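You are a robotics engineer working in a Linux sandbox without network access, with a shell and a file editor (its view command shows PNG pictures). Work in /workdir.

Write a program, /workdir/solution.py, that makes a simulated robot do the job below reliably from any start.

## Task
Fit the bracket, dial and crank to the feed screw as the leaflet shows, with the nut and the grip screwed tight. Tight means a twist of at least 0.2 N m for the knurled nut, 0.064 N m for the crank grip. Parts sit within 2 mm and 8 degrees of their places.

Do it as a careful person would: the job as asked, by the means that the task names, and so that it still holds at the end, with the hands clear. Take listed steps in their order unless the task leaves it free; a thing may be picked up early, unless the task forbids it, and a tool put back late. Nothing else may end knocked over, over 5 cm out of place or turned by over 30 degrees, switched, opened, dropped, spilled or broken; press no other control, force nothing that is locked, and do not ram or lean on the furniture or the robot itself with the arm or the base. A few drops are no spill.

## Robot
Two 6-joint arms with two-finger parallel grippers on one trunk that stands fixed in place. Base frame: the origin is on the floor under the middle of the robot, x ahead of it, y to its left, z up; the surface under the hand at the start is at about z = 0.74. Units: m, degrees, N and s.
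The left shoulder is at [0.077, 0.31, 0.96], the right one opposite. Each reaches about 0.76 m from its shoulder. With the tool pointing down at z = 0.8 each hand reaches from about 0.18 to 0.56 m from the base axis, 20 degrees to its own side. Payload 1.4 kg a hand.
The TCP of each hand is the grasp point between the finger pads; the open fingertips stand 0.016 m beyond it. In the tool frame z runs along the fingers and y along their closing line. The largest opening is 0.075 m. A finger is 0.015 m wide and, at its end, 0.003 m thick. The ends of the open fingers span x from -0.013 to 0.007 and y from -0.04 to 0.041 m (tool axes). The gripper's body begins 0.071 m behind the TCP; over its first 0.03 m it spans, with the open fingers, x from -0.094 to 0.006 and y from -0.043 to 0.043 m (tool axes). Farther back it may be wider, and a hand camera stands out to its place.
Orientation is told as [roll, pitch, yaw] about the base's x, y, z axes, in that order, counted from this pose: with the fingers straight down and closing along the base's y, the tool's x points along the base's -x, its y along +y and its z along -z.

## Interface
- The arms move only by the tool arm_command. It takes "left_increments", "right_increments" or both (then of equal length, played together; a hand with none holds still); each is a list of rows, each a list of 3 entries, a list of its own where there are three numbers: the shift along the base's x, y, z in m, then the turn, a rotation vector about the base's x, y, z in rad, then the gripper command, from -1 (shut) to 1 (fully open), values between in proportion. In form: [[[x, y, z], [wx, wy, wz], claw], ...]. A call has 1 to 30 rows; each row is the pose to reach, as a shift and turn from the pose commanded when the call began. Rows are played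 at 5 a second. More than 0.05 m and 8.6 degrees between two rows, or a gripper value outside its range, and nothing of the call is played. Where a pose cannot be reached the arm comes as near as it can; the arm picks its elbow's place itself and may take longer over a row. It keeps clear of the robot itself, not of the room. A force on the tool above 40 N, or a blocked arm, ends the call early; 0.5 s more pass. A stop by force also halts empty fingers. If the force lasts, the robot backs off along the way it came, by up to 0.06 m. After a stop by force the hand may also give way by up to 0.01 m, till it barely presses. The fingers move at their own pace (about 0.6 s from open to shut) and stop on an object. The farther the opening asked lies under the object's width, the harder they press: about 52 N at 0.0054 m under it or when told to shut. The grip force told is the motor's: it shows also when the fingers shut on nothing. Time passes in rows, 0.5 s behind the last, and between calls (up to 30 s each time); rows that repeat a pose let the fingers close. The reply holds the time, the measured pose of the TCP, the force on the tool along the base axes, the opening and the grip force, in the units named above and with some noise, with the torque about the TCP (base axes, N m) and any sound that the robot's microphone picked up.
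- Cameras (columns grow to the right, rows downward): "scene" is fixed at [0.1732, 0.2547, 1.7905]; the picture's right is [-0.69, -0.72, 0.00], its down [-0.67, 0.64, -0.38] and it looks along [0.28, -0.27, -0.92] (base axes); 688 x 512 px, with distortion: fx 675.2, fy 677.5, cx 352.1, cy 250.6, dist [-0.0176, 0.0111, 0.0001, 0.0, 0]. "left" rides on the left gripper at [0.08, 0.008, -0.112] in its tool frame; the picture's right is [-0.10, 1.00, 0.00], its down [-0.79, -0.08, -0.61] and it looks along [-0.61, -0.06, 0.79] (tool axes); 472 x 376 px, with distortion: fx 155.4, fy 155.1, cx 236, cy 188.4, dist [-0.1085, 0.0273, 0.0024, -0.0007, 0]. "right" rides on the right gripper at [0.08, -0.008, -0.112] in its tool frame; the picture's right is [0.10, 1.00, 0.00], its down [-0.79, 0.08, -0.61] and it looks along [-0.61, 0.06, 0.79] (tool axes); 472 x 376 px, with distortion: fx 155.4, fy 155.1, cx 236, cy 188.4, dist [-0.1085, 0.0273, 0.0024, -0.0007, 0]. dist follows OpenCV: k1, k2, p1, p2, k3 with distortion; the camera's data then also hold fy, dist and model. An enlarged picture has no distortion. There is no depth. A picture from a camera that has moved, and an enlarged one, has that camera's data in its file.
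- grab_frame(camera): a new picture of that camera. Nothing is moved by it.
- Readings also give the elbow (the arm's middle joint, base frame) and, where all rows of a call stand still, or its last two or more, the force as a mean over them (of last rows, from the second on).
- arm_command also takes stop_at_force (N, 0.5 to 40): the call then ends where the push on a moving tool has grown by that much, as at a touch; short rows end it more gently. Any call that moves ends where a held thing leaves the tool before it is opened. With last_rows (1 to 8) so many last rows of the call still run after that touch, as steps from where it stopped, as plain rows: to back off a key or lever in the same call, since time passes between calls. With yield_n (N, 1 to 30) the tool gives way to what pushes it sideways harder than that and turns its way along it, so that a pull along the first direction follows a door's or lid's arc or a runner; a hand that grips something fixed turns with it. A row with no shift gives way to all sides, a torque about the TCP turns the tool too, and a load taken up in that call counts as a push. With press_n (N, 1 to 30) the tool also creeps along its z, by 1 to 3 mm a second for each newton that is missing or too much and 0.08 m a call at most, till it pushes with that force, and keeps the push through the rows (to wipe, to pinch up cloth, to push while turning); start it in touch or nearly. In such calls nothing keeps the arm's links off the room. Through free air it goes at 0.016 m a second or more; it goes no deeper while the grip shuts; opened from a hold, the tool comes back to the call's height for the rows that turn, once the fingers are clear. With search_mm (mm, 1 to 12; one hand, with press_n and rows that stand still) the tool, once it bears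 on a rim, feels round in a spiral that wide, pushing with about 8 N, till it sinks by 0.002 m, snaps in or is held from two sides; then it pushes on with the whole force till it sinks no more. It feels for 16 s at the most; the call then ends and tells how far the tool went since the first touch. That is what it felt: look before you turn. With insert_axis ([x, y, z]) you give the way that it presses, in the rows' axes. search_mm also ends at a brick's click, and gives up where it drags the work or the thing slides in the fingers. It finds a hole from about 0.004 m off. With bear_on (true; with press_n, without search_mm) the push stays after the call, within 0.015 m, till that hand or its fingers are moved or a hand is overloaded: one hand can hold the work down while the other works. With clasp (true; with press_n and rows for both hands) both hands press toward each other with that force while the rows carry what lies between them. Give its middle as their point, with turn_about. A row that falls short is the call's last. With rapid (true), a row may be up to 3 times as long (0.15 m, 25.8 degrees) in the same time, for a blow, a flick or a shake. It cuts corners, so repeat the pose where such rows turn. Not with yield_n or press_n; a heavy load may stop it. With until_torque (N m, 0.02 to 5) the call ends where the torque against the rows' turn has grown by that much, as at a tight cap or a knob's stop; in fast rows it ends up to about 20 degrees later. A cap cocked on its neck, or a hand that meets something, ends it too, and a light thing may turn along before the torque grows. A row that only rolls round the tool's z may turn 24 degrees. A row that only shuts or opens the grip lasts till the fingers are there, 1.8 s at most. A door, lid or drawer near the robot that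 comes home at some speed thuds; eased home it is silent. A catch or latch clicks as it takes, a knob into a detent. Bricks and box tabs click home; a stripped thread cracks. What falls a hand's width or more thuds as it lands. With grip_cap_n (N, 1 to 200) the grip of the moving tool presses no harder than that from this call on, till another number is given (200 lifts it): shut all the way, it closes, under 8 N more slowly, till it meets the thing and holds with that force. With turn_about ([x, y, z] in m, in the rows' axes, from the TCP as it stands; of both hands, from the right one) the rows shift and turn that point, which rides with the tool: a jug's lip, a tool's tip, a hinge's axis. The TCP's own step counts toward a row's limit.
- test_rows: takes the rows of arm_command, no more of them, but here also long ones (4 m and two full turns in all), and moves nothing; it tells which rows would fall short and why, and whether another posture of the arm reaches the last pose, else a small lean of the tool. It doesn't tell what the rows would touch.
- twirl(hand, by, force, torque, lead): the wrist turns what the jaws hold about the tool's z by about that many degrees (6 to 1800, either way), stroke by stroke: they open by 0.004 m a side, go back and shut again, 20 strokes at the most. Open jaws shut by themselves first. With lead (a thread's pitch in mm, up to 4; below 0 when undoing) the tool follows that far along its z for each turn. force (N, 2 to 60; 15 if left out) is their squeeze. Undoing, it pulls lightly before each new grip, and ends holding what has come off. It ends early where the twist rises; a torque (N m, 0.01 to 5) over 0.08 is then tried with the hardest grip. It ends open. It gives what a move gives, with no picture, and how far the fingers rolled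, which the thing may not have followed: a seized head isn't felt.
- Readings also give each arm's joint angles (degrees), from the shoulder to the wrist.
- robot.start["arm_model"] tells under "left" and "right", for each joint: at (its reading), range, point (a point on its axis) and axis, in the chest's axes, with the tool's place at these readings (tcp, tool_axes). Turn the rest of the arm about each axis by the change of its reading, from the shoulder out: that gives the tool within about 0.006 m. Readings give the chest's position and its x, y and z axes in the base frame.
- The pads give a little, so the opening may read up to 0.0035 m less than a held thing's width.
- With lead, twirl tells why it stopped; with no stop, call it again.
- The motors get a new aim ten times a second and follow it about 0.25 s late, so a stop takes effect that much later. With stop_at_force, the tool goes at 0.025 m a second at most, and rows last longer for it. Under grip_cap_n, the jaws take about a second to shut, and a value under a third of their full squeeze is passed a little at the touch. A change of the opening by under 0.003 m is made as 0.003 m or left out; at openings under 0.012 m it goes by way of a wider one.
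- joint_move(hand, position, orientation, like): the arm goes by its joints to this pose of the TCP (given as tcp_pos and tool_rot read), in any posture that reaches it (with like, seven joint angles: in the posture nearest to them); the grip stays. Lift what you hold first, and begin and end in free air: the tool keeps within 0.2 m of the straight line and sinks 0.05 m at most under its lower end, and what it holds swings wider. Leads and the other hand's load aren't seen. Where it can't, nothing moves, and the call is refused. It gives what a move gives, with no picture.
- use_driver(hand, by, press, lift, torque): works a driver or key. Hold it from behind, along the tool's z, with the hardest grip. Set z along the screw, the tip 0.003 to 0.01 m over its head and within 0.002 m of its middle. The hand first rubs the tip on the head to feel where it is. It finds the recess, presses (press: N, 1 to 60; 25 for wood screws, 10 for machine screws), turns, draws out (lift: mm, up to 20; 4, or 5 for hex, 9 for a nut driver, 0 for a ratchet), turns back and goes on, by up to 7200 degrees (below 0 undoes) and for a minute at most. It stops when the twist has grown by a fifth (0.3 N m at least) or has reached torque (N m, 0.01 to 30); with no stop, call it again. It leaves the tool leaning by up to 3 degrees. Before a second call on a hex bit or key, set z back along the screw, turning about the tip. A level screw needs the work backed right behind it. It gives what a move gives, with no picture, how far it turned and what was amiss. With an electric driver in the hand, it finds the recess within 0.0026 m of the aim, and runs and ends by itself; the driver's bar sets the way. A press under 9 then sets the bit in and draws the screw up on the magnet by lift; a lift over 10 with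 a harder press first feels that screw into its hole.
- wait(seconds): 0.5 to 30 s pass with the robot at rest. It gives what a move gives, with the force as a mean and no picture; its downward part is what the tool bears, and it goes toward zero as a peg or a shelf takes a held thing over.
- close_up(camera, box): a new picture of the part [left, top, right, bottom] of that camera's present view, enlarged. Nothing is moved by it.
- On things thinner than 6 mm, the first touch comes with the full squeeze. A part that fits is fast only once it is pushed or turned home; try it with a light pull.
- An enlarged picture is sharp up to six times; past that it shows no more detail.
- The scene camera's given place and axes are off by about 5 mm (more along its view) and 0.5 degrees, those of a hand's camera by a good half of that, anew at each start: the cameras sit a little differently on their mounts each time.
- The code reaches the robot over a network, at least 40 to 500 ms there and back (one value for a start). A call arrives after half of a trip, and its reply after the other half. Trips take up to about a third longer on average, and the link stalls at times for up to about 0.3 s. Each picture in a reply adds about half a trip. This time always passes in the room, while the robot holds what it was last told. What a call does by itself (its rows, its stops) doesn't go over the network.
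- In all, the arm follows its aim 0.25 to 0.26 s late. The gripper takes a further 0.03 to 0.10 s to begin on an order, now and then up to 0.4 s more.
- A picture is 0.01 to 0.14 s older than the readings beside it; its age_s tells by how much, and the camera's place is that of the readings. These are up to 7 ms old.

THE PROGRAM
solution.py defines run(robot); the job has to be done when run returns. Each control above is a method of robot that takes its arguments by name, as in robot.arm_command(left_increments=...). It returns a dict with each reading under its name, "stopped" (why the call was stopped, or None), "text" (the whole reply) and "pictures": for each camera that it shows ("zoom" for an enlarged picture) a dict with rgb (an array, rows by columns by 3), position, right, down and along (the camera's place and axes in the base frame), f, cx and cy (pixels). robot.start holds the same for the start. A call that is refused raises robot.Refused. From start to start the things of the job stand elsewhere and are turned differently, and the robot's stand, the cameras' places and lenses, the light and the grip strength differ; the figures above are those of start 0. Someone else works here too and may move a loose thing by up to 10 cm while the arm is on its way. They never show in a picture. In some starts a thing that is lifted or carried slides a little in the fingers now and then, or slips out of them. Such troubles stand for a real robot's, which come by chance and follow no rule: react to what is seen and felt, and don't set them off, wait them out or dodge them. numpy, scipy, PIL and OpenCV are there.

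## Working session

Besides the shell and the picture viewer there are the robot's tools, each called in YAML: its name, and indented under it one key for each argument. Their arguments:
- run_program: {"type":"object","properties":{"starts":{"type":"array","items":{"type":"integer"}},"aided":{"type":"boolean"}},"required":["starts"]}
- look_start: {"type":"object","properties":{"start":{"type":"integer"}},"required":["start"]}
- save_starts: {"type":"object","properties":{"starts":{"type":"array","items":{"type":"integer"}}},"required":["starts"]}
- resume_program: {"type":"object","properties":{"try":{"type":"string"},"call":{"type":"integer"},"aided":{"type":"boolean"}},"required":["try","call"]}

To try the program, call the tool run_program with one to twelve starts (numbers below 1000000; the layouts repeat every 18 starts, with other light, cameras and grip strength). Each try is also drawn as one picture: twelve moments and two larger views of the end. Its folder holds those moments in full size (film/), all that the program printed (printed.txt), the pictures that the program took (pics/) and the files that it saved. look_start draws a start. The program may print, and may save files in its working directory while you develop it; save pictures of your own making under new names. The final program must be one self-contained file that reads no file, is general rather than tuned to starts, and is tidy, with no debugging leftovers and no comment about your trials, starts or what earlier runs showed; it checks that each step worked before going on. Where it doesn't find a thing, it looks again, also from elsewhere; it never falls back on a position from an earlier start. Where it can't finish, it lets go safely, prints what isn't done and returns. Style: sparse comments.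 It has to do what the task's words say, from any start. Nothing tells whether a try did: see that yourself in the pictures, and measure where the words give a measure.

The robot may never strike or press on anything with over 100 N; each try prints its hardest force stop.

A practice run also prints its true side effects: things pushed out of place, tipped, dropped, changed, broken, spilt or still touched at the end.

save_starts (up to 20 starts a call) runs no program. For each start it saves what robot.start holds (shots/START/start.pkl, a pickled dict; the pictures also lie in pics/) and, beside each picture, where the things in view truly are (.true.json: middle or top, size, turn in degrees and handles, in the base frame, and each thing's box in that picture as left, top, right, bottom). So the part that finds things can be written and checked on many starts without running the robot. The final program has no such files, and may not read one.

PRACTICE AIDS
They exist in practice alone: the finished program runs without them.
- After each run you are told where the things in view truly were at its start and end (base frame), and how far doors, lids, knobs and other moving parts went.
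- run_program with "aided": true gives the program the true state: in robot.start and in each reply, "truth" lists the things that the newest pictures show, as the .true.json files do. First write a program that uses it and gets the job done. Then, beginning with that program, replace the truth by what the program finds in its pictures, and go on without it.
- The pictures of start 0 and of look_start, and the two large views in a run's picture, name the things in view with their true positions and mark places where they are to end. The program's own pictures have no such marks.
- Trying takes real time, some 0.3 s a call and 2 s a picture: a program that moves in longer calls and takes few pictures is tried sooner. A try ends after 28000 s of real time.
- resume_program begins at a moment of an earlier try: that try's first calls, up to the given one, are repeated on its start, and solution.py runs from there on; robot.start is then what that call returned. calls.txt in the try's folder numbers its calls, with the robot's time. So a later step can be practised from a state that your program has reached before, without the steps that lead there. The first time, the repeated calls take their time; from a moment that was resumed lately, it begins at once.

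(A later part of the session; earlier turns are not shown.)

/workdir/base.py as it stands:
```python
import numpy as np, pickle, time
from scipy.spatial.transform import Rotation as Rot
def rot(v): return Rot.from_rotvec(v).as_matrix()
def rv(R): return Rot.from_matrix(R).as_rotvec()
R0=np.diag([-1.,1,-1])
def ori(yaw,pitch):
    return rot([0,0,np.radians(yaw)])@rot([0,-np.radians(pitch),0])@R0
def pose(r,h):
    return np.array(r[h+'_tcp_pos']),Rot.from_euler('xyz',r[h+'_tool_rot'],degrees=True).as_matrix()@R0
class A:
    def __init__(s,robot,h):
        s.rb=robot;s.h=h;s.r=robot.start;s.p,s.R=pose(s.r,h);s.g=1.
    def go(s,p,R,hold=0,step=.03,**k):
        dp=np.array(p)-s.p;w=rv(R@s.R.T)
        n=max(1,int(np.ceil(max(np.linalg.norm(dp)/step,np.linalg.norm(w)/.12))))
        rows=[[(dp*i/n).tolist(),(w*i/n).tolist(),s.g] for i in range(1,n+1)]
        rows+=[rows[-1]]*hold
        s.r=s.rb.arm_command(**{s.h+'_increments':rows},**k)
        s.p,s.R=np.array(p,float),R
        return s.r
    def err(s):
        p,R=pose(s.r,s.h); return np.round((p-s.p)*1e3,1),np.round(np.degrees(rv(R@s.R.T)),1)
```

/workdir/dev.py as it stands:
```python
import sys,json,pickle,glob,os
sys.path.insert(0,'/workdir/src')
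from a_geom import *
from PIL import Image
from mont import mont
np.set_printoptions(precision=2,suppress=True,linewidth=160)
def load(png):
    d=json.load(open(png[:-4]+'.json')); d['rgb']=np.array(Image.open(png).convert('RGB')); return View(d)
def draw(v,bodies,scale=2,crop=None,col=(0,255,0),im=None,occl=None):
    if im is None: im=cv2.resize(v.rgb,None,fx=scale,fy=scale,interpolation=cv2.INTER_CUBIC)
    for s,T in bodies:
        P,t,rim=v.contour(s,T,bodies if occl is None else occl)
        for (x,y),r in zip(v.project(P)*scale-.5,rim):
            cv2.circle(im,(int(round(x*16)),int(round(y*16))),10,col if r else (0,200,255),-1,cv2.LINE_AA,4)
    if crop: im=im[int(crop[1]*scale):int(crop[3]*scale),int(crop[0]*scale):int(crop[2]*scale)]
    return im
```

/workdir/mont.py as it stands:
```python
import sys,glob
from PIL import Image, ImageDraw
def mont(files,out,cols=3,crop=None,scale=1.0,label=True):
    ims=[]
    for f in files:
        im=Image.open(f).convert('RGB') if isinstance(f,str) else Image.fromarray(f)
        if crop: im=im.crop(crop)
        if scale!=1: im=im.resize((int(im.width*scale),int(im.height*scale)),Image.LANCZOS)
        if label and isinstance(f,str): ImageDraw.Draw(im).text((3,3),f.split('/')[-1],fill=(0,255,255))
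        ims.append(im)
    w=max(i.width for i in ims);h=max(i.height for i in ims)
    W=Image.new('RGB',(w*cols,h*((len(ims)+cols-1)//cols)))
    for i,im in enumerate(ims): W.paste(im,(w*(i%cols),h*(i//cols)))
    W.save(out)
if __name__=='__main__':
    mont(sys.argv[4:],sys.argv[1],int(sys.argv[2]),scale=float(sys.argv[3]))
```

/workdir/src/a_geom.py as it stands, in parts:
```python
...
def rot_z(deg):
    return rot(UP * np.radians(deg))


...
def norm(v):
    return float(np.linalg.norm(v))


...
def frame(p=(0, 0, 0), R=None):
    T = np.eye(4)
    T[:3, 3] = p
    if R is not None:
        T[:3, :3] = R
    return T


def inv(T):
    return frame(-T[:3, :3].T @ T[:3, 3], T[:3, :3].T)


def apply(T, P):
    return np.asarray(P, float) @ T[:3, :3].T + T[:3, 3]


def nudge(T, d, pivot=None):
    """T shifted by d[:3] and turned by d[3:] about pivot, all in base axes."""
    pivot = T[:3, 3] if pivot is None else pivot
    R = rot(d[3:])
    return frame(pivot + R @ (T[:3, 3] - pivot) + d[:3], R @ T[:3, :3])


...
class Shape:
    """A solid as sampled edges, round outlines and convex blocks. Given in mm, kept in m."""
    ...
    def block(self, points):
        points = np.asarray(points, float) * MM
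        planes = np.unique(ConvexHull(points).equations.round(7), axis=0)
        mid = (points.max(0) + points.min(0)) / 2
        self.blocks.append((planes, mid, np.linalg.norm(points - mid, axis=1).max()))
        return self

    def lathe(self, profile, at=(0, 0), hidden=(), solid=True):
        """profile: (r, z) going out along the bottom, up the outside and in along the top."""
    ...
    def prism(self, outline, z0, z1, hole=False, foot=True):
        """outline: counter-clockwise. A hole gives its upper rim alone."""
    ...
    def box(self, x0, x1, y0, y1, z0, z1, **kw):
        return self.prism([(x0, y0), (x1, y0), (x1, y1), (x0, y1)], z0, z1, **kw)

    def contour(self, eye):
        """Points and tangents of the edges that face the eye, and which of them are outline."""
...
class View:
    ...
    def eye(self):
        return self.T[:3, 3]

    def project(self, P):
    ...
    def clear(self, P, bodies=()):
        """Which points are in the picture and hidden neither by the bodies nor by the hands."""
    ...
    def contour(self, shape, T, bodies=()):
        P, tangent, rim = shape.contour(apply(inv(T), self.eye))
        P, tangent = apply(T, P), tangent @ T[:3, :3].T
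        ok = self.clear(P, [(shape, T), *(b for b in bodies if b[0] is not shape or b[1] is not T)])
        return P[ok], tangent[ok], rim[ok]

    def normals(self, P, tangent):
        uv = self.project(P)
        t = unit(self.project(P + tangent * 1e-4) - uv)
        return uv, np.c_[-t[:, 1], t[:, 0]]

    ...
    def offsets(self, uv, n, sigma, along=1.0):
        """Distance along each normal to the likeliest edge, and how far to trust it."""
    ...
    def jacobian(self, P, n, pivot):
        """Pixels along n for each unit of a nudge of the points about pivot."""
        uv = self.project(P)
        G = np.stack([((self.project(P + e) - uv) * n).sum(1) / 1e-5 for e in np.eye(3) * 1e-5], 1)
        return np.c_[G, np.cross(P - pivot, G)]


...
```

View /workdir/pics/a.png

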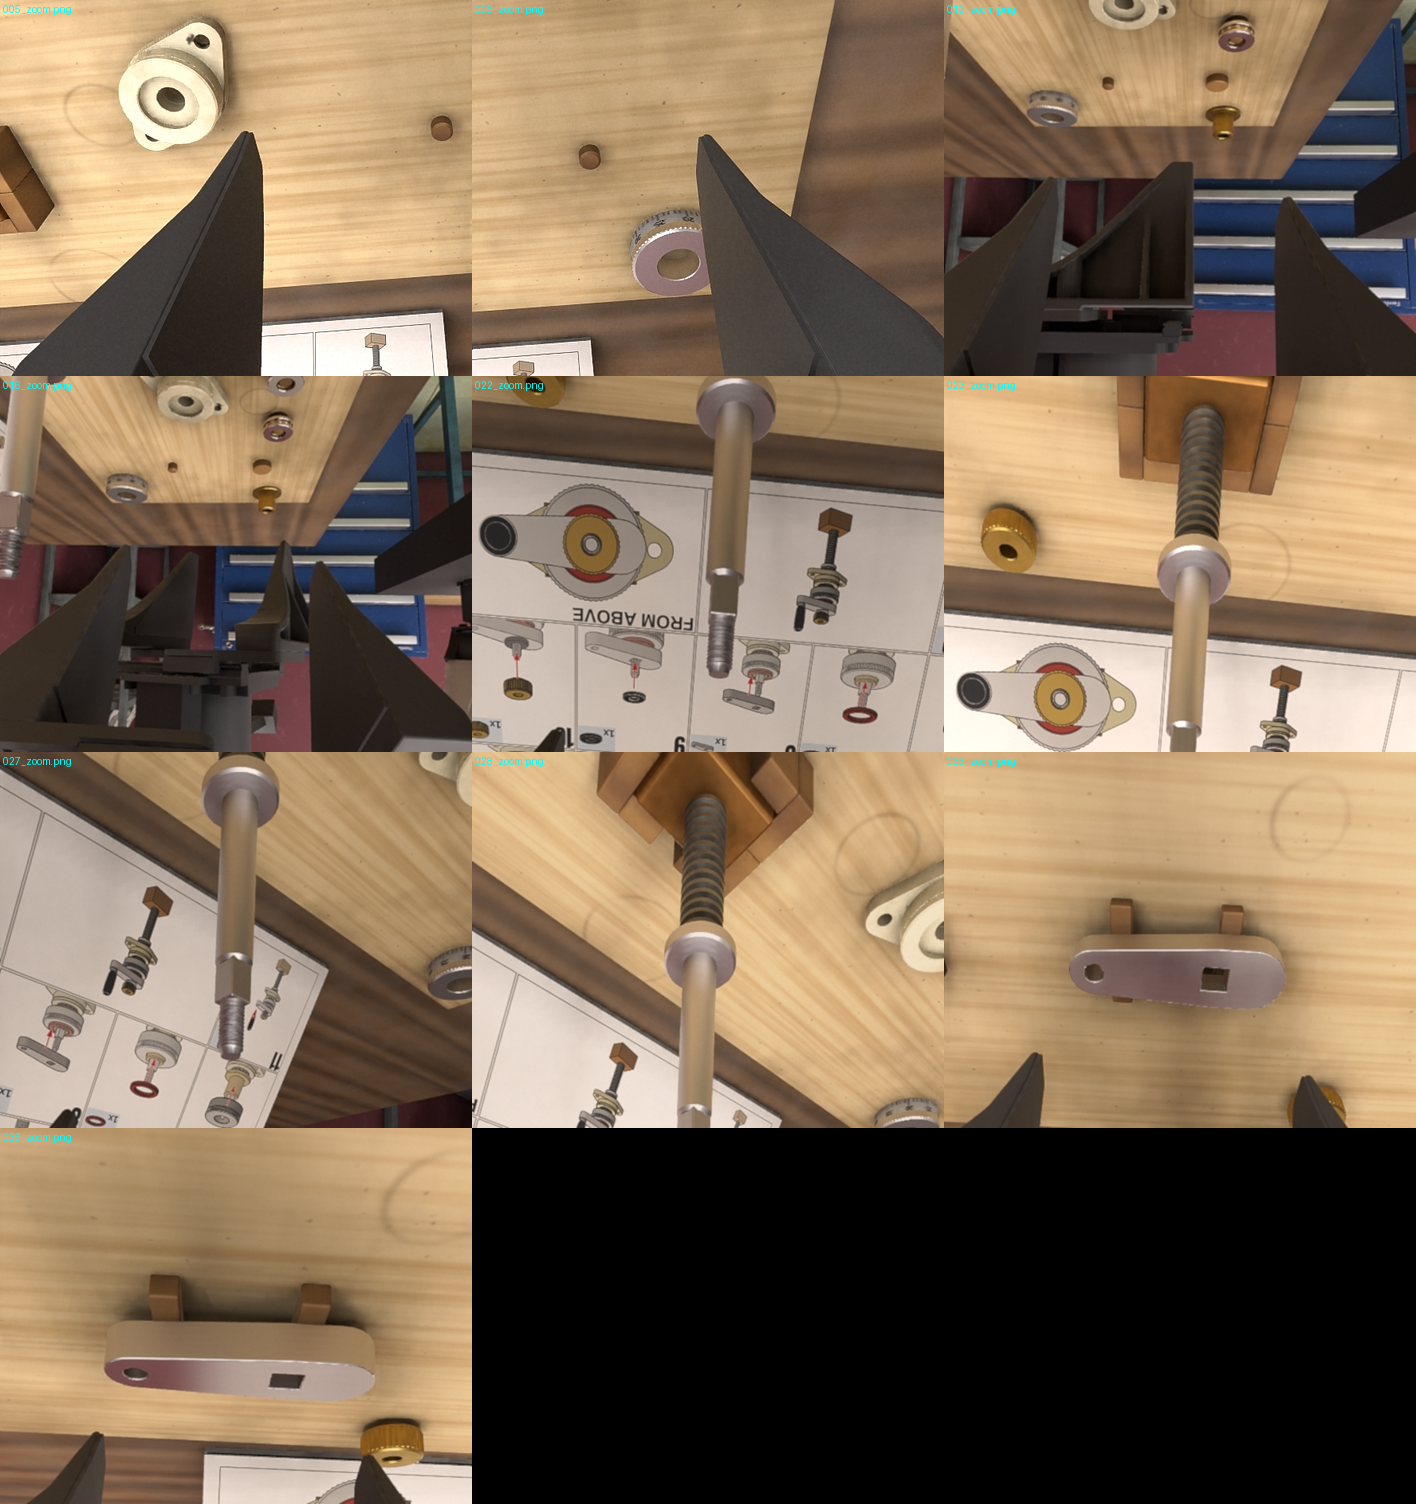

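View /workdir/pics/b.png

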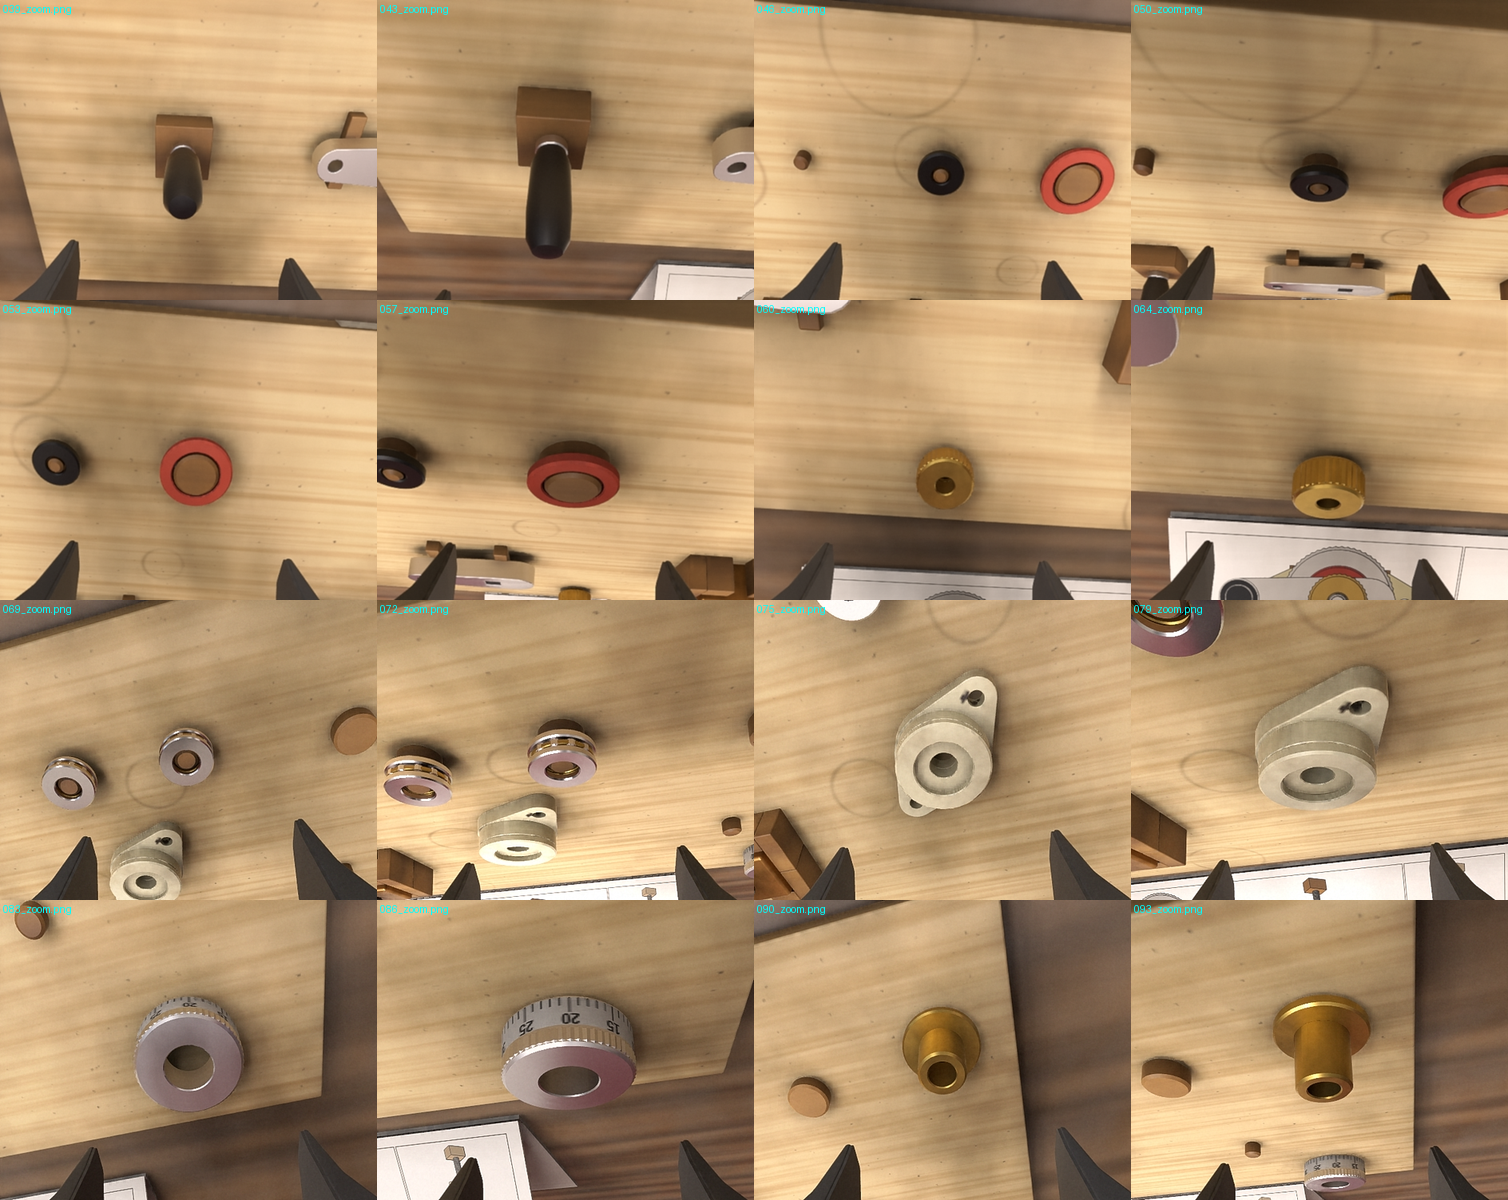

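```bash
cd /workdir; cat > dims.py <<'E'
from dev import *
from t1 import H as HM
def hull_of(*circles,n=40):
    a=np.arange(n)*2*np.pi/n
    pts=np.concatenate([np.c_[x+r*np.cos(a),y+r*np.sin(a)] for x,y,r in circles])
    return pts[ConvexHull(pts).vertices]
M={}
M['race']=(lambda R,c,h,ri,rc:Shape(1.5).lathe([(ri,0),(R-c,0),(R,c),(R,9-c),(R-c,9),(rc,9),(ri,8.4)]),dict(R=13,c=.7,h=3,ri=6.2,rc=6.7))
M['fibre']=(lambda R,c,ri:Shape(1.5).lathe([(ri,0),(R-c,0),(R,c),(R,4-c),(R-c,4),(ri,4),(ri,0)]),dict(R=17,c=.5,ri=11.4))
M['black']=(M['fibre'][0],dict(R=11,c=.5,ri=4.4))
M['dial']=(lambda R,R2,c,ri,zk:Shape(2).lathe([(ri,0),(R2,0),(R2,zk),(R,zk+.01),(R,18-c),(R-c,18),(ri,18),(ri,0)],hidden=(2,)),dict(R=25,R2=24.6,c=1,ri=11.4,zk=12))
M['hub']=(lambda R,c,hf,rb,cb,ri:Shape(1.5).lathe([(ri,0),(R,0),(R,hf-c),(R-c,hf),(rb,hf),(rb,26-cb),(rb-cb,26),(ri,26),(ri,0)]),dict(R=19,c=.7,hf=4,rb=11,cb=1,ri=6.5))
M['nut']=(lambda R,c,z0,rb,ri:Shape(1.5).lathe([(ri,0),(rb,0),(rb,z0),(R-c,z0),(R,z0+c),(R,15-c),(R-c,15),(ri,15),(ri,0)]),dict(R=13,c=1,z0=3,rb=9,ri=4.4))
M['bracket']=(lambda rb,c,rr,ri,hf,re,xe,rh,dr:Shape(2).lathe([(0,hf),(rb,hf),(rb,20-c),(rb-c,20),(rr,20),(rr,20-dr)],solid=False).lathe([(rr+1,20-dr),(ri,20-dr),(ri,0)]).prism(hull_of((0,0,23),(xe,0,re),(-xe,0,re)),0,hf).block([(rb*np.cos(t),rb*np.sin(t),z) for t in np.arange(16)*np.pi/8 for z in(hf,20-dr)]).lathe([(rh+1,hf),(rh,hf),(rh,0)],at=(xe,0)).lathe([(rh+1,hf),(rh,hf),(rh,0)],at=(-xe,0)),dict(rb=21,c=.7,rr=13.4,ri=6.3,hf=8,re=8.5,xe=30,rh=3.3,dr=3))
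M['crank']=(lambda x0,r0,x1,r1,s,rh,xh:Shape(1.5).prism(hull_of((x0,0,r0),(x1,0,r1)),0,12).box(-s,s,-s,s,0,12,hole=True).lathe([(rh+1,12),(rh,12),(rh,0)],at=(xh,0)),dict(x0=-12,r0=12,x1=46,r1=9,s=4.5,rh=3.5,xh=45))
M['grip']=(lambda r0,z0,r1,z1,r2,z2,r3,z3,r4,rt,zb:Shape(1.5).lathe([(0,zb),(r0,zb),(r0,z0),(r1,z1),(r2,z2),(r3,z3),(r4,55),(rt,58),(0,58)],hidden=(3,4,5,6)),dict(r0=6.3,z0=14,r1=7.8,z1=21,r2=9,z2=36,r3=9,z3=46,r4=7.5,rt=6,zb=10))
M['screw']=(lambda zb,bx,by,ra,zc0,zc1,rc,rs,zs,sq,zq,rt,zt,rtt:Shape(1.5).box(-bx,bx,-by,by,0,zb).lathe([(0,zb),(ra,zb),(ra,zc0),(rc,zc0),(rc,zc1),(rs,zc1),(rs,zs),(sq,zs+1)]).box(-sq,sq,-sq,sq,zs+1,zq).lathe([(0,zq),(rt,zq),(rt,zt),(rtt,181),(0,181)]),dict(zb=26,bx=22,by=16,ra=8,zc0=86,zc1=92,rc=13,rs=6,zs=149,sq=4.1,zq=163,rt=3.9,zt=178.5,rtt=3.1))
def nest(X,Y,xi,yi,g,h):
    s=Shape(1.5)
    for sy in(1,-1):
        s.box(*sorted((sy*yi,sy*Y)),-X,X,0,h)
        for sx in(1,-1): s.box(*sorted((sy*g,sy*yi)),*sorted((sx*xi,sx*X)),0,h)
    return s
M['nest']=(nest,dict(X=26,Y=32,xi=17,yi=23,g=6,h=22))
M['block']=(lambda X,Y,h:Shape(1.5).box(-X,X,-Y,Y,0,h),dict(X=14,Y=14,h=14))
names={'race':'thrust race','fibre':'fibre washer','black':'black washer','dial':'graduated dial','hub':'dial hub','nut':'knurled nut','bracket':'screw bracket','crank':'crank arm','grip':'crank grip','screw':'feed screw','nest':'feed screw','block':'crank grip'}
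def truth(s):
    out={}
    for c in ['scene','left','right']:
        for t in json.load(open(f'shots/{s}/pics/000_{c}.true.json'))['things']: out.setdefault(t['name'],t)
    return out
def shift_search(v,shape,T,r):
    P,t,rim=v.contour(shape,T); uv,n=v.normals(P,t)
    g=[cv2.Sobel(v.img,cv2.CV_32F,*d) for d in((1,0),(0,1))]
    sc=np.zeros((2*r+1,2*r+1));g=[cv2.copyMakeBorder(a,r,r,r,r,0) for a in g]
    for (x,y),m in zip(uv.astype(int),n):
        e=np.linalg.norm(g[0][y:y+2*r+1,x:x+2*r+1]*m[0]+g[1][y:y+2*r+1,x:x+2*r+1]*m[1],axis=2)/8
        sc+=e*e/(e*e+50)
    iy,ix=np.unravel_index(cv2.GaussianBlur(sc,(0,0),1).argmax(),sc.shape)
    v.c=v.c+[ix-r,iy-r]
order=['race',None,'bracket','hub','dial','fibre','crank','black','nut','grip','screw','screw']
data={k:[] for k in M}
for s in (6,17,13):
    tr=truth(s)
    for nm,f in zip(order,sorted(glob.glob(f'runs/003_start{s}/pics/*zoom.png'))):
        if nm is None or (s==17 and nm=='bracket'): continue
        for k in [nm]+(['nest'] if nm=='screw' and '012' in f else [])+(['block'] if nm=='grip' else []):
            t=tr[names[k]];T=frame([*t['centre'][:2],t['foot_top_z'][0] if k!='block' else .755],rot_z(t['yaw']))
            if k=='crank': T=T@frame([-.0155,0,0])
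            data[k].append((load(f),T))
T=frame([.48,-.085,.755],rot_z(-90))
data['nest'].append((load('runs/001_start0/pics/008_zoom.png'),T));data['screw'].append((load('runs/001_start0/pics/008_zoom.png'),T))
def pfit(k):
    mk,p=M[k];p=dict(p);keys=list(p);p0=np.array([p[x] for x in keys],float);x=p0.copy()
    D=data[k];sh=mk(*x)
    occ=lambda T:{'screw':[(nest(**M['nest'][1]),T)],'nest':[(M['screw'][0](**M['screw'][1]),T)],'block':[(M['grip'][0](**M['grip'][1]),T@frame([0,0,.004]))]}.get(k,[])
    for v,T in D: shift_search(v,sh,T,70)
    Ts=[T for v,T in D]
    for it,sg in enumerate([3,2.5,2,1.5,1.5,1.2,1.2,1.2]):
        sh=mk(*x);alts=[mk(*(x+1e-3*e)) for e in np.eye(len(x))]
        n_=len(x)+6*len(D);A=[];b=[];W=[]
        for i,(v,_) in enumerate(D):
            T=Ts[i];eye=apply(inv(T),v.eye);P,t,_=sh.contour(eye);Pw=apply(T,P);ok=v.clear(Pw,[(sh,T)]+occ(T))
            uv,n=v.normals(Pw,t@T[:3,:3].T);off,tr=v.offsets(uv,n,np.full(len(uv),sg))
            J=np.zeros((len(P),n_))
            for j,a in enumerate(alts):
                P2=a.contour(eye)[0]
                if len(P2)==len(P): J[:,j]=np.clip(((v.project(apply(T,P2))-uv)*n).sum(1)/1e-3,-10,10)
            J[:,len(x)+6*i:len(x)+6*i+6]=v.jacobian(Pw,n,T[:3,3])
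            A.append(J[ok]);b.append(off[ok]);W.append((tr/(1+(off/sg)**2))[ok])
        A,b,W=map(np.concatenate,(A,b,W))
        pr=np.diag(np.r_[np.ones(len(x))/1.0**2,np.tile([1/.002**2]*3+[1/.003**2]*2+[1/.02**2],len(D))])
        Hh=(A.T*W)@A+pr;d=np.linalg.solve(Hh,(A.T*W)@b-pr@np.r_[x-p0,np.zeros(6*len(D))])
        x=x+d[:len(x)]
        for i in range(len(D)): Ts[i]=nudge(Ts[i],d[len(x)+6*i:len(x)+6*i+6])
    sd=np.sqrt(np.diag(np.linalg.inv(Hh)))
    print(k,' '.join(f'{a}={b:.2f}({s:.2f})' for a,b,s in zip(keys,x,sd)))
    ims=[]
    for (v,_),T in zip(D,Ts):
        u=v.project(v.contour(sh,T)[0]);c=(u.min(0)+u.max(0))/2;r=max(np.ptp(u,axis=0))/2+8
        sc=400/2/r
        im=draw(v,[(sh,T)],sc,occl=occ(T));im=cv2.getRectSubPix(im,(400,400),tuple(c*sc));ims.append(im)
    return ims
if __name__=='__main__':
    ims=[]
    for k in sys.argv[1:] or M: ims+=pfit(k)[:2]
    mont(ims[:12],'pics/a.png',4)
    if ims[12:]: mont(ims[12:],'pics/b.png',4)
E
python3 dims.py
```

```text
race R=12.60(0.03) c=-0.01(0.03) h=3.00(1.00) ri=6.20(1.00) rc=6.82(0.05)
fibre R=17.12(0.03) c=0.65(0.02) ri=11.50(0.03)
black R=10.99(0.03) c=0.74(0.03) ri=4.32(0.06)
dial R=25.30(0.04) R2=24.88(0.06) c=1.11(0.03) ri=11.81(0.05) zk=10.73(0.06)
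hub R=18.99(0.03) c=0.84(0.04) hf=3.83(0.04) rb=10.92(0.03) cb=0.94(0.04) ri=6.35(0.06)
nut R=13.24(0.03) c=0.99(0.03) z0=2.52(0.06) rb=8.99(0.10) ri=4.80(0.04)
bracket rb=22.08(0.03) c=0.02(0.03) rr=13.67(0.05) ri=6.35(0.06) hf=8.13(0.04) re=8.89(0.06) xe=30.36(0.07) rh=3.42(0.05) dr=3.68(0.09)
crank x0=-13.42(0.10) r0=12.40(0.04) x1=44.02(0.12) r1=9.09(0.04) s=4.72(0.04) rh=3.48(0.05) xh=44.30(0.12)
grip r0=6.44(0.07) z0=13.61(0.54) r1=7.98(0.07) z1=20.78(0.60) r2=8.79(0.04) z2=36.00(1.00) r3=8.67(0.06) z3=45.93(0.94) r4=8.21(0.09) rt=6.05(0.05) zb=11.02(0.15)
screw zb=26.07(0.16) bx=21.42(0.06) by=15.79(0.04) ra=7.79(0.02) zc0=86.24(0.15) zc1=91.96(0.13) rc=12.74(0.03) rs=6.04(0.02) zs=149.65(0.08) sq=4.10(0.03) zq=163.04(0.08) rt=3.80(0.04) zt=178.22(0.52) rtt=3.02(0.07)
nest X=26.32(0.04) Y=32.27(0.05) xi=16.67(0.05) yi=22.34(0.05) g=6.11(0.04) h=21.68(0.05)
block X=13.92(0.03) Y=13.89(0.03) h=13.75(0.05)
```

View /workdir/pics/a.png

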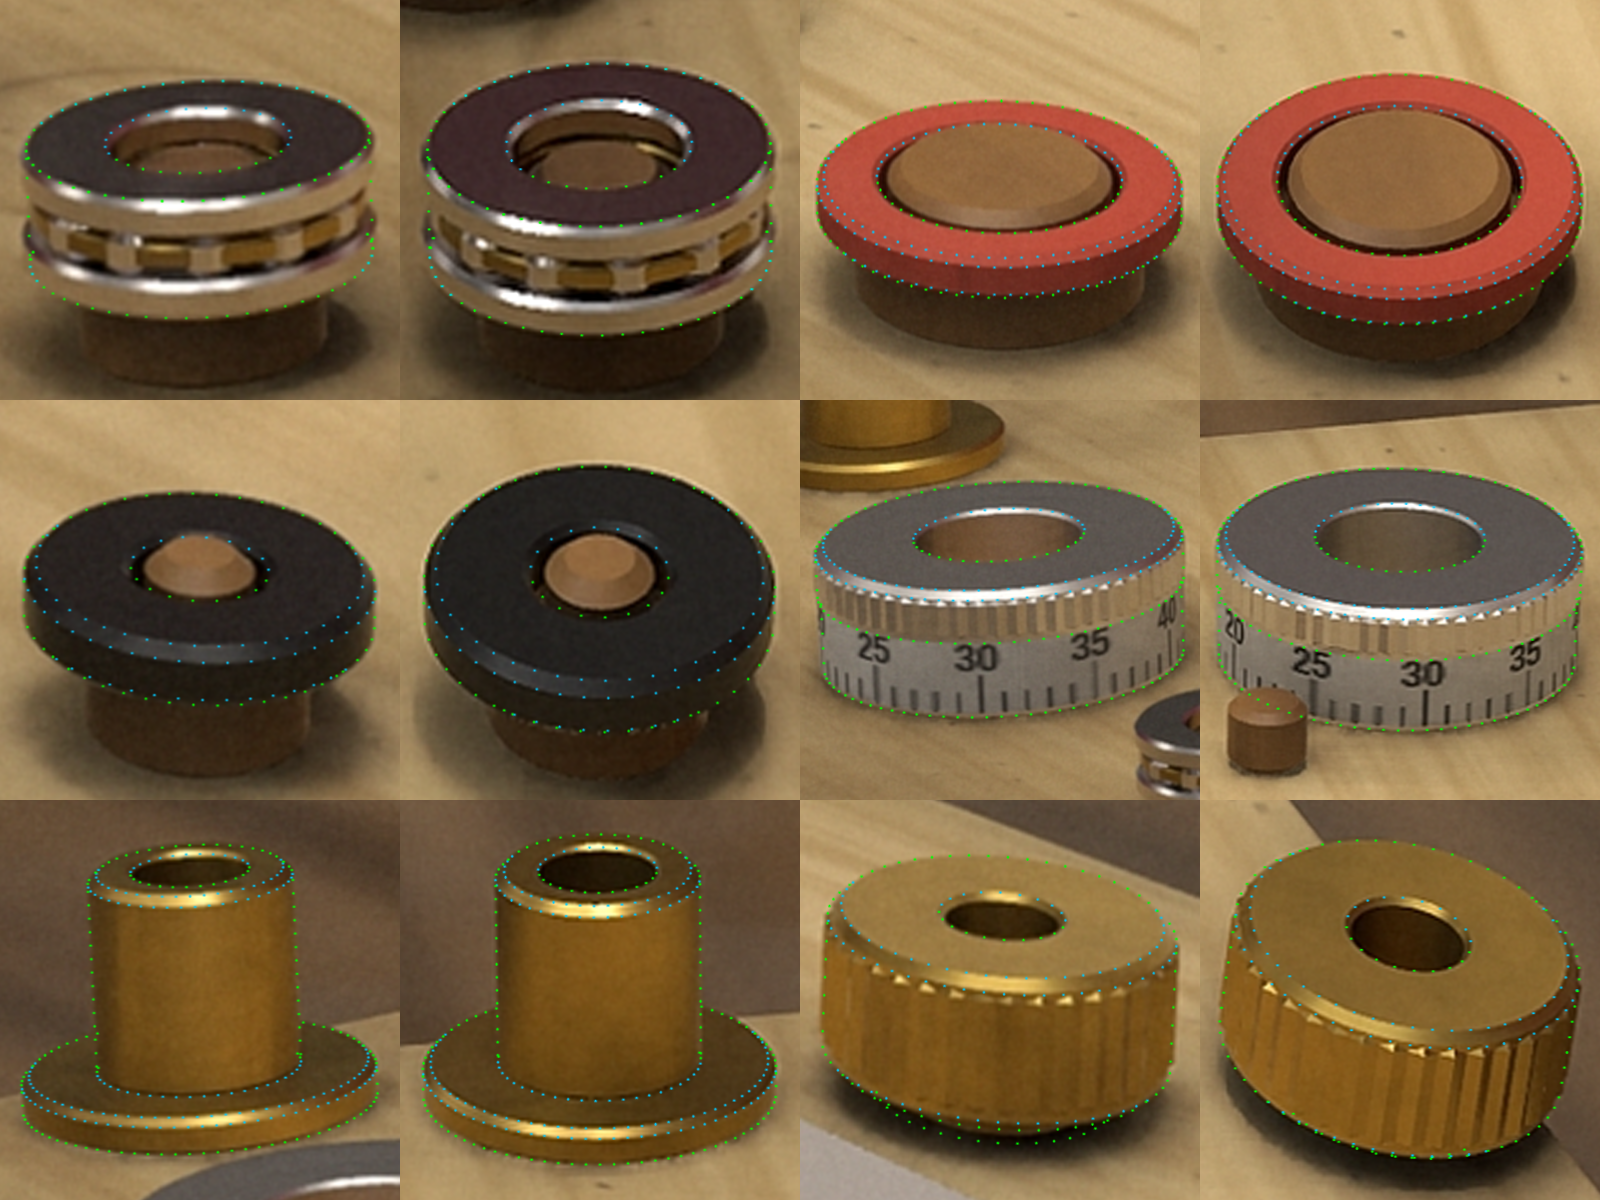

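View /workdir/pics/b.png

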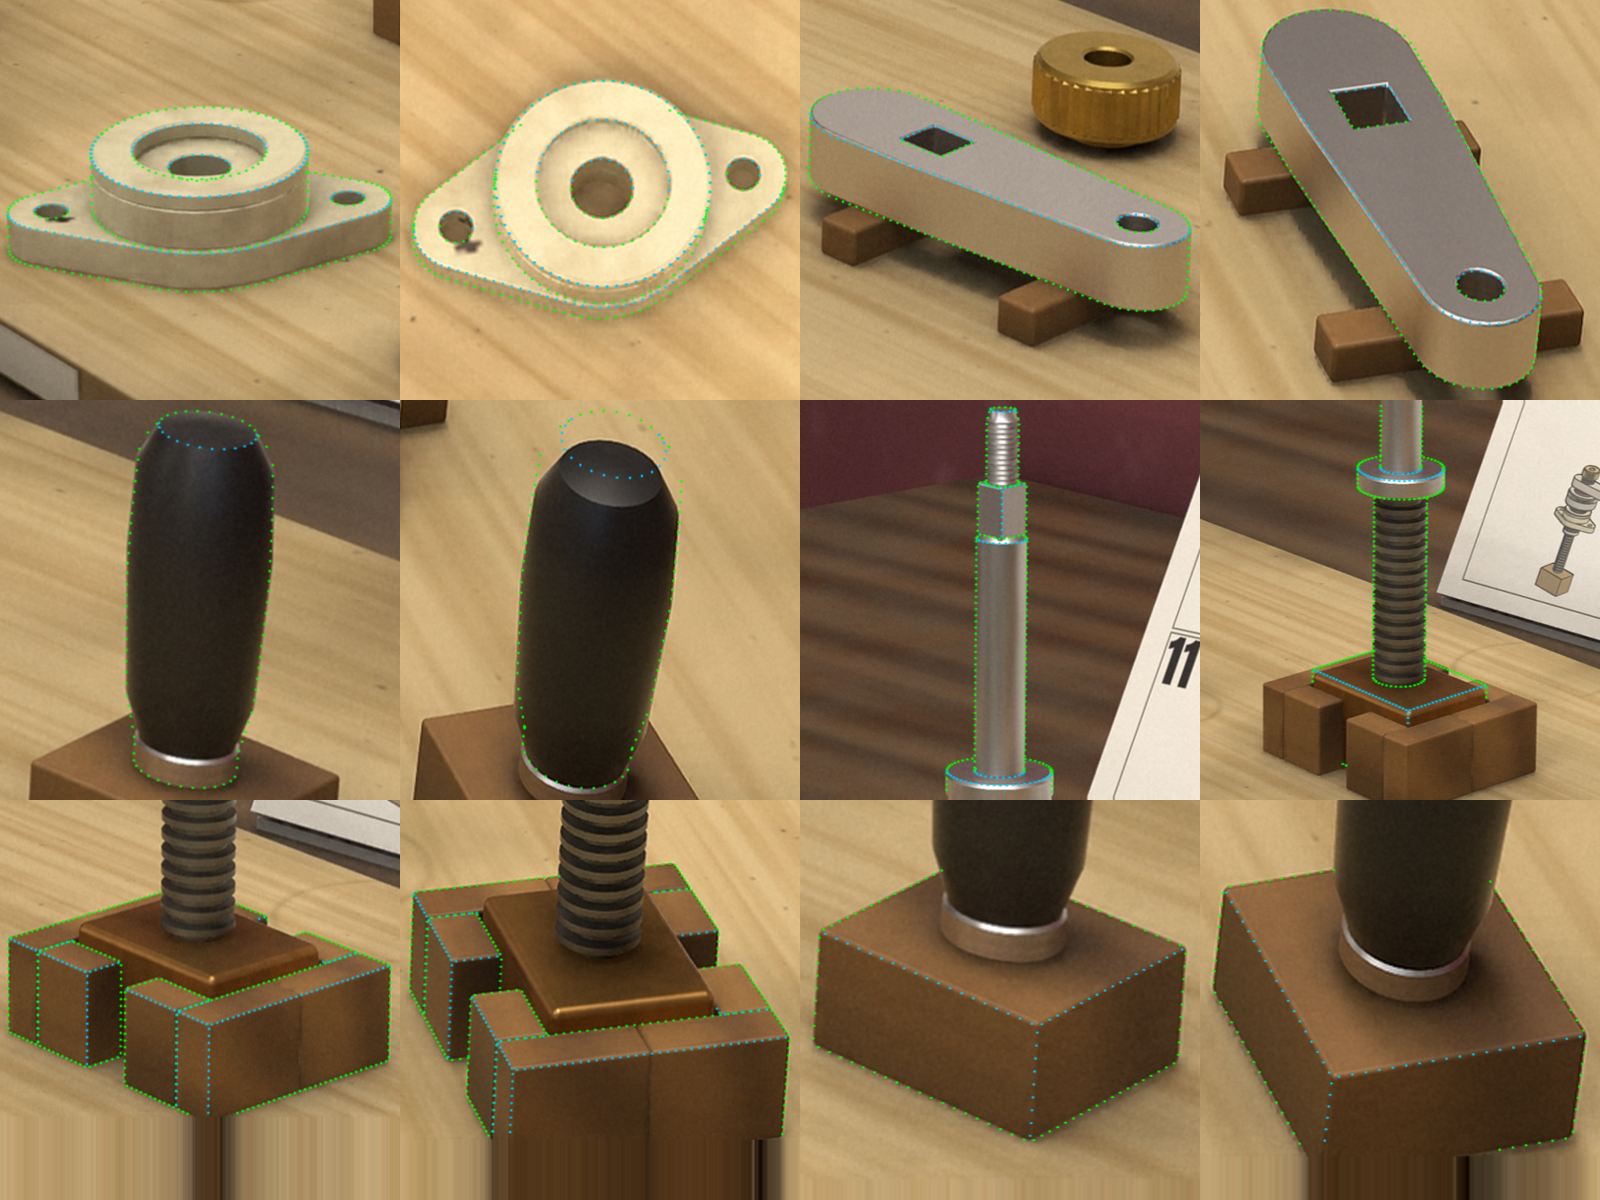

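```bash
cd /workdir; cat > e3.py <<'E'
def run(robot):
    log=[]
    L=A(robot,'left');Rr=A(robot,'right')
    S=[np.array(t['centre'])+[.115,-.11,0] for t in sorted((t for t in robot.start['truth'] if t['name']=='thrust race'),key=lambda t:t['centre'][1])][0]
    S[2]=0
    def snap(a,tag,boxes=()):
        r=robot.grab_frame(camera=a.h);c=r['pictures'][a.h]
        zs=[robot.close_up(camera=a.h,box=b)['pictures']['zoom'] for b in boxes]
        log.append(dict(tag=tag,h=a.h,r=a.r,pic=c,zooms=zs,S=S))
    for a,sg in((L,1),(Rr,-1)):
        a.go([a.p[0],a.p[1],1.02],a.R)
        a.go([.26,.42*sg,1.02],ori(0,0))
    for a,sg in((L,1),(Rr,-1)):
        a.go([S[0]-.07,S[1]+.2*sg,.88],ori(0,0),hold=2); snap(a,'fingers',[[177,130,295,224],[160,150,239,213],[240,150,319,213]])
        d=np.degrees(np.arctan2(S[1]-.3*sg,S[0]-.06))
        for (x,y,z,yaw,th) in [(-.05,.2,.86,0,30),(-.1,.15,.83,0,45),(0,.2,.83,-30*sg,45),(-.02,.15,.84,20*sg,45),(-.02,.08,.97,d,45),(-.01,.01,.975,d,48),(-.01,.01,.975,d+25,55),(-.01,.01,.975,d+50,70),(-.01,.01,.975,d,70),(-.01,.01,.975,d-50,70),(-.01,.01,.975,d-25,55),(-.01,.01,.975,d,48),(-.08,.08,.97,d-20*sg,45)]:
            a.go(S+[x,sg*y,z],ori(yaw,th),hold=2); snap(a,'p')
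        a.go([.26,.42*sg,1.02],ori(0,0))
    pickle.dump(log,open('log.pkl','wb'))
E
cat base.py e3.py > solution.py
```

```text
(no output)
```

run_program:
  starts: [8,12,14,15,17,26]
  aided: true

```text
start 8: the program ran to its end; ended at 108 s after 68 calls; force stops 0; side effects: none; picture: runs/008_start8/film.png
truly, at the start (base frame, m): thrust race middle [0.365, 0.125, 0.766], turned -90.0 degrees; thrust race middle [0.365, 0.185, 0.766], turned -90.0 degrees; screw bracket middle [0.478, 0.185, 0.765], turned -105.0 degrees; dial hub middle [0.485, 0.322, 0.768], turned 136.0 degrees; graduated dial middle [0.393, 0.316, 0.764], turned 17.0 degrees; fibre washer middle [0.365, -0.095, 0.764], turned -90.0 degrees; crank arm middle [0.48, -0.149, 0.768], turned -90.0 degrees; black washer middle [0.365, -0.16, 0.764], turned -90.0 degrees; knurled nut middle [0.326, -0.239, 0.763], turned 38.0 degrees; crank grip middle [0.48, -0.255, 0.788], turned -90.0 degrees; feed screw middle [0.48, 0.015, 0.845], turned -90.0 degrees; feed screw board middle [0.445, 0.015, 0.758], turned -90.0 degrees
truly, at the end (base frame, m): thrust race middle [0.365, 0.125, 0.766], turned -90.0 degrees; thrust race middle [0.365, 0.185, 0.766], turned -90.0 degrees; screw bracket middle [0.478, 0.185, 0.765], turned -105.0 degrees; dial hub middle [0.485, 0.322, 0.768], turned 136.0 degrees; graduated dial middle [0.393, 0.316, 0.764], turned 17.0 degrees; fibre washer middle [0.365, -0.095, 0.764], turned -90.0 degrees; crank arm middle [0.48, -0.149, 0.768], turned -90.0 degrees; black washer middle [0.365, -0.16, 0.764], turned -90.0 degrees; knurled nut middle [0.326, -0.239, 0.763], turned 38.0 degrees; crank grip middle [0.48, -0.255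, 0.788], turned -90.0 degrees

start 12: the program ran to its end; ended at 95 s after 68 calls; force stops 0; side effects: none; picture: runs/008_start12/film.png
truly, at the start (base frame, m): thrust race middle [0.365, 0.075, 0.766], turned -90.0 degrees; thrust race middle [0.365, 0.135, 0.766], turned -90.0 degrees; screw bracket middle [0.537, 0.079, 0.765], turned -177.0 degrees; dial hub middle [0.405, 0.285, 0.768], turned -80.0 degrees; graduated dial middle [0.375, 0.215, 0.764], turned -90.0 degrees; fibre washer middle [0.365, -0.145, 0.764], turned -90.0 degrees; crank arm middle [0.48, -0.199, 0.768], turned -90.0 degrees; black washer middle [0.365, -0.21, 0.764], turned -90.0 degrees; knurled nut middle [0.307, 0.02, 0.762], turned -23.0 degrees; crank grip middle [0.48, -0.305, 0.788], turned -90.0 degrees; feed screw middle [0.48, -0.035, 0.845], turned -90.0 degrees; feed screw board middle [0.445, -0.035, 0.758], turned -90.0 degrees; leaflet middle [0.705, -0.101, 0.873], turned -89.0 degrees
truly, at the end (base frame, m): thrust race middle [0.365, 0.075, 0.766], turned -90.0 degrees; thrust race middle [0.365, 0.135, 0.766], turned -90.0 degrees; screw bracket middle [0.537, 0.079, 0.765], turned -177.0 degrees; dial hub middle [0.405, 0.285, 0.768], turned -80.0 degrees; graduated dial middle [0.375, 0.215, 0.764], turned -90.0 degrees; fibre washer middle [0.365, -0.145, 0.764], turned -90.0 degrees; crank arm middle [0.48, -0.199, 0.768], turned -90.0 degrees; black washer middle [0.365, -0.21, 0.764], turned -90.0 degrees; knurled nut middle [0.307, 0.02, 0.762], turned -23.0 degrees; crank grip middle [0.48, -0.305, 0.788], turned -90.0 degrees

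start 14: the program ran to its end; ended at 82 s after 68 calls; force stops 0; side effects: none; picture: runs/008_start14/film.png
truly, at the start (base frame, m): thrust race middle [0.365, 0.175, 0.766], turned -90.0 degrees; thrust race middle [0.365, 0.235, 0.766], turned -90.0 degrees; screw bracket middle [0.559, 0.353, 0.765], turned -46.0 degrees; dial hub middle [0.439, 0.358, 0.768], turned 146.0 degrees; graduated dial middle [0.375, 0.315, 0.764], turned -90.0 degrees; fibre washer middle [0.365, -0.045, 0.764], turned -90.0 degrees; crank arm middle [0.48, -0.099, 0.768], turned -90.0 degrees; black washer middle [0.365, -0.11, 0.764], turned -90.0 degrees; knurled nut middle [0.421, -0.114, 0.763], turned 117.0 degrees; crank grip middle [0.48, -0.205, 0.788], turned -90.0 degrees; feed screw middle [0.48, 0.065, 0.845], turned -90.0 degrees; feed screw board middle [0.445, 0.065, 0.758], turned -90.0 degrees
truly, at the end (base frame, m): thrust race middle [0.365, 0.175, 0.766], turned -90.0 degrees; thrust race middle [0.365, 0.235, 0.766], turned -90.0 degrees; screw bracket middle [0.559, 0.353, 0.765], turned -46.0 degrees; dial hub middle [0.439, 0.358, 0.768], turned 146.0 degrees; graduated dial middle [0.375, 0.315, 0.764], turned -90.0 degrees; fibre washer middle [0.365, -0.045, 0.764], turned -90.0 degrees; crank arm middle [0.48, -0.099, 0.768], turned -90.0 degrees; black washer middle [0.365, -0.11, 0.764], turned -90.0 degrees; knurled nut middle [0.421, -0.114, 0.763], turned 117.0 degrees; crank grip middle [0.48, -0.205, 0.788], turned -90.0 degrees

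start 15: the program ran to its end; ended at 75 s after 68 calls; force stops 0; side effects: none; picture: runs/008_start15/film.png
truly, at the start (base frame, m): thrust race middle [0.415, 0.125, 0.766], turned -90.0 degrees; thrust race middle [0.415, 0.185, 0.766], turned -90.0 degrees; screw bracket middle [0.501, 0.137, 0.765], turned 89.0 degrees; dial hub middle [0.564, 0.316, 0.768], turned 175.0 degrees; graduated dial middle [0.455, 0.325, 0.764], turned 162.0 degrees; fibre washer middle [0.415, -0.095, 0.764], turned -90.0 degrees; crank arm middle [0.53, -0.149, 0.768], turned -90.0 degrees; black washer middle [0.415, -0.16, 0.764], turned -90.0 degrees; knurled nut middle [0.526, -0.304, 0.763], turned 12.0 degrees; crank grip middle [0.53, -0.255, 0.788], turned -90.0 degrees
truly, at the end (base frame, m): thrust race middle [0.415, 0.125, 0.766], turned -90.0 degrees; thrust race middle [0.415, 0.185, 0.766], turned -90.0 degrees; screw bracket middle [0.501, 0.137, 0.765], turned 89.0 degrees; dial hub middle [0.564, 0.316, 0.768], turned 175.0 degrees; graduated dial middle [0.455, 0.325, 0.764], turned 162.0 degrees; fibre washer middle [0.415, -0.095, 0.764], turned -90.0 degrees; crank arm middle [0.53, -0.149, 0.768], turned -90.0 degrees; black washer middle [0.415, -0.16, 0.764], turned -90.0 degrees; knurled nut middle [0.526, -0.304, 0.763], turned 12.0 degrees; crank grip middle [0.53, -0.255, 0.788], turned -90.0 degrees

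start 17: the program ran to its end; ended at 86 s after 68 calls; force stops 0; side effects: none; picture: runs/008_start17/film.png
truly, at the start (base frame, m): thrust race middle [0.365, 0.125, 0.766], turned -90.0 degrees; thrust race middle [0.365, 0.185, 0.766], turned -90.0 degrees; screw bracket middle [0.289, 0.012, 0.761], turned -178.0 degrees; dial hub middle [0.412, 0.357, 0.768], turned -13.0 degrees; graduated dial middle [0.501, 0.294, 0.764], turned -61.0 degrees; fibre washer middle [0.365, -0.095, 0.764], turned -90.0 degrees; crank arm middle [0.48, -0.149, 0.768], turned -90.0 degrees; black washer middle [0.365, -0.16, 0.764], turned -90.0 degrees; knurled nut middle [0.574, -0.165, 0.763], turned 148.0 degrees; crank grip middle [0.48, -0.255, 0.788], turned -90.0 degrees; feed screw middle [0.48, 0.015, 0.845], turned -90.0 degrees; feed screw board middle [0.445, 0.015, 0.758], turned -90.0 degrees
truly, at the end (base frame, m): thrust race middle [0.365, 0.125, 0.766], turned -90.0 degrees; thrust race middle [0.365, 0.185, 0.766], turned -90.0 degrees; screw bracket middle [0.289, 0.012, 0.761], turned -178.0 degrees; dial hub middle [0.412, 0.357, 0.768], turned -13.0 degrees; graduated dial middle [0.501, 0.294, 0.764], turned -61.0 degrees; fibre washer middle [0.365, -0.095, 0.764], turned -90.0 degrees; crank arm middle [0.48, -0.149, 0.768], turned -90.0 degrees; black washer middle [0.365, -0.16, 0.764], turned -90.0 degrees; knurled nut middle [0.574, -0.165, 0.763], turned 148.0 degrees; crank grip middle [0.48, -0.255, 0.788], turned -90.0 degrees

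start 26: the program ran to its end; ended at 76 s after 68 calls; force stops 0; side effects: none; picture: runs/008_start26/film.png
truly, at the start (base frame, m): thrust race middle [0.365, 0.125, 0.766], turned -90.0 degrees; thrust race middle [0.365, 0.185, 0.766], turned -90.0 degrees; screw bracket middle [0.478, 0.185, 0.765], turned -105.0 degrees; dial hub middle [0.485, 0.322, 0.768], turned 136.0 degrees; graduated dial middle [0.393, 0.316, 0.764], turned 17.0 degrees; fibre washer middle [0.365, -0.095, 0.764], turned -90.0 degrees; crank arm middle [0.48, -0.149, 0.768], turned -90.0 degrees; black washer middle [0.365, -0.16, 0.764], turned -90.0 degrees; knurled nut middle [0.326, -0.239, 0.763], turned 38.0 degrees; crank grip middle [0.48, -0.255, 0.788], turned -90.0 degrees; feed screw middle [0.48, 0.015, 0.845], turned -90.0 degrees; feed screw board middle [0.445, 0.015, 0.758], turned -90.0 degrees
truly, at the end (base frame, m): thrust race middle [0.365, 0.125, 0.766], turned -90.0 degrees; thrust race middle [0.365, 0.185, 0.766], turned -90.0 degrees; screw bracket middle [0.478, 0.185, 0.765], turned -105.0 degrees; dial hub middle [0.485, 0.322, 0.768], turned 136.0 degrees; graduated dial middle [0.393, 0.316, 0.764], turned 17.0 degrees; fibre washer middle [0.365, -0.095, 0.764], turned -90.0 degrees; crank arm middle [0.48, -0.149, 0.768], turned -90.0 degrees; black washer middle [0.365, -0.16, 0.764], turned -90.0 degrees; knurled nut middle [0.326, -0.239, 0.763], turned 38.0 degrees; crank grip middle [0.48, -0.255, 0.788], turned -90.0 degrees
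```

```bash
cd /workdir; ls runs; python3 mont.py pics/a.png 3 1 $(ls runs/*start8/pics/*zoom.png runs/*start26/pics/*zoom.png)
```

```text
001_start0
003_start13
003_start17
003_start6
005_start12
006_start0
007_start0
008_start12
008_start14
008_start15
008_start17
008_start26
008_start8
```

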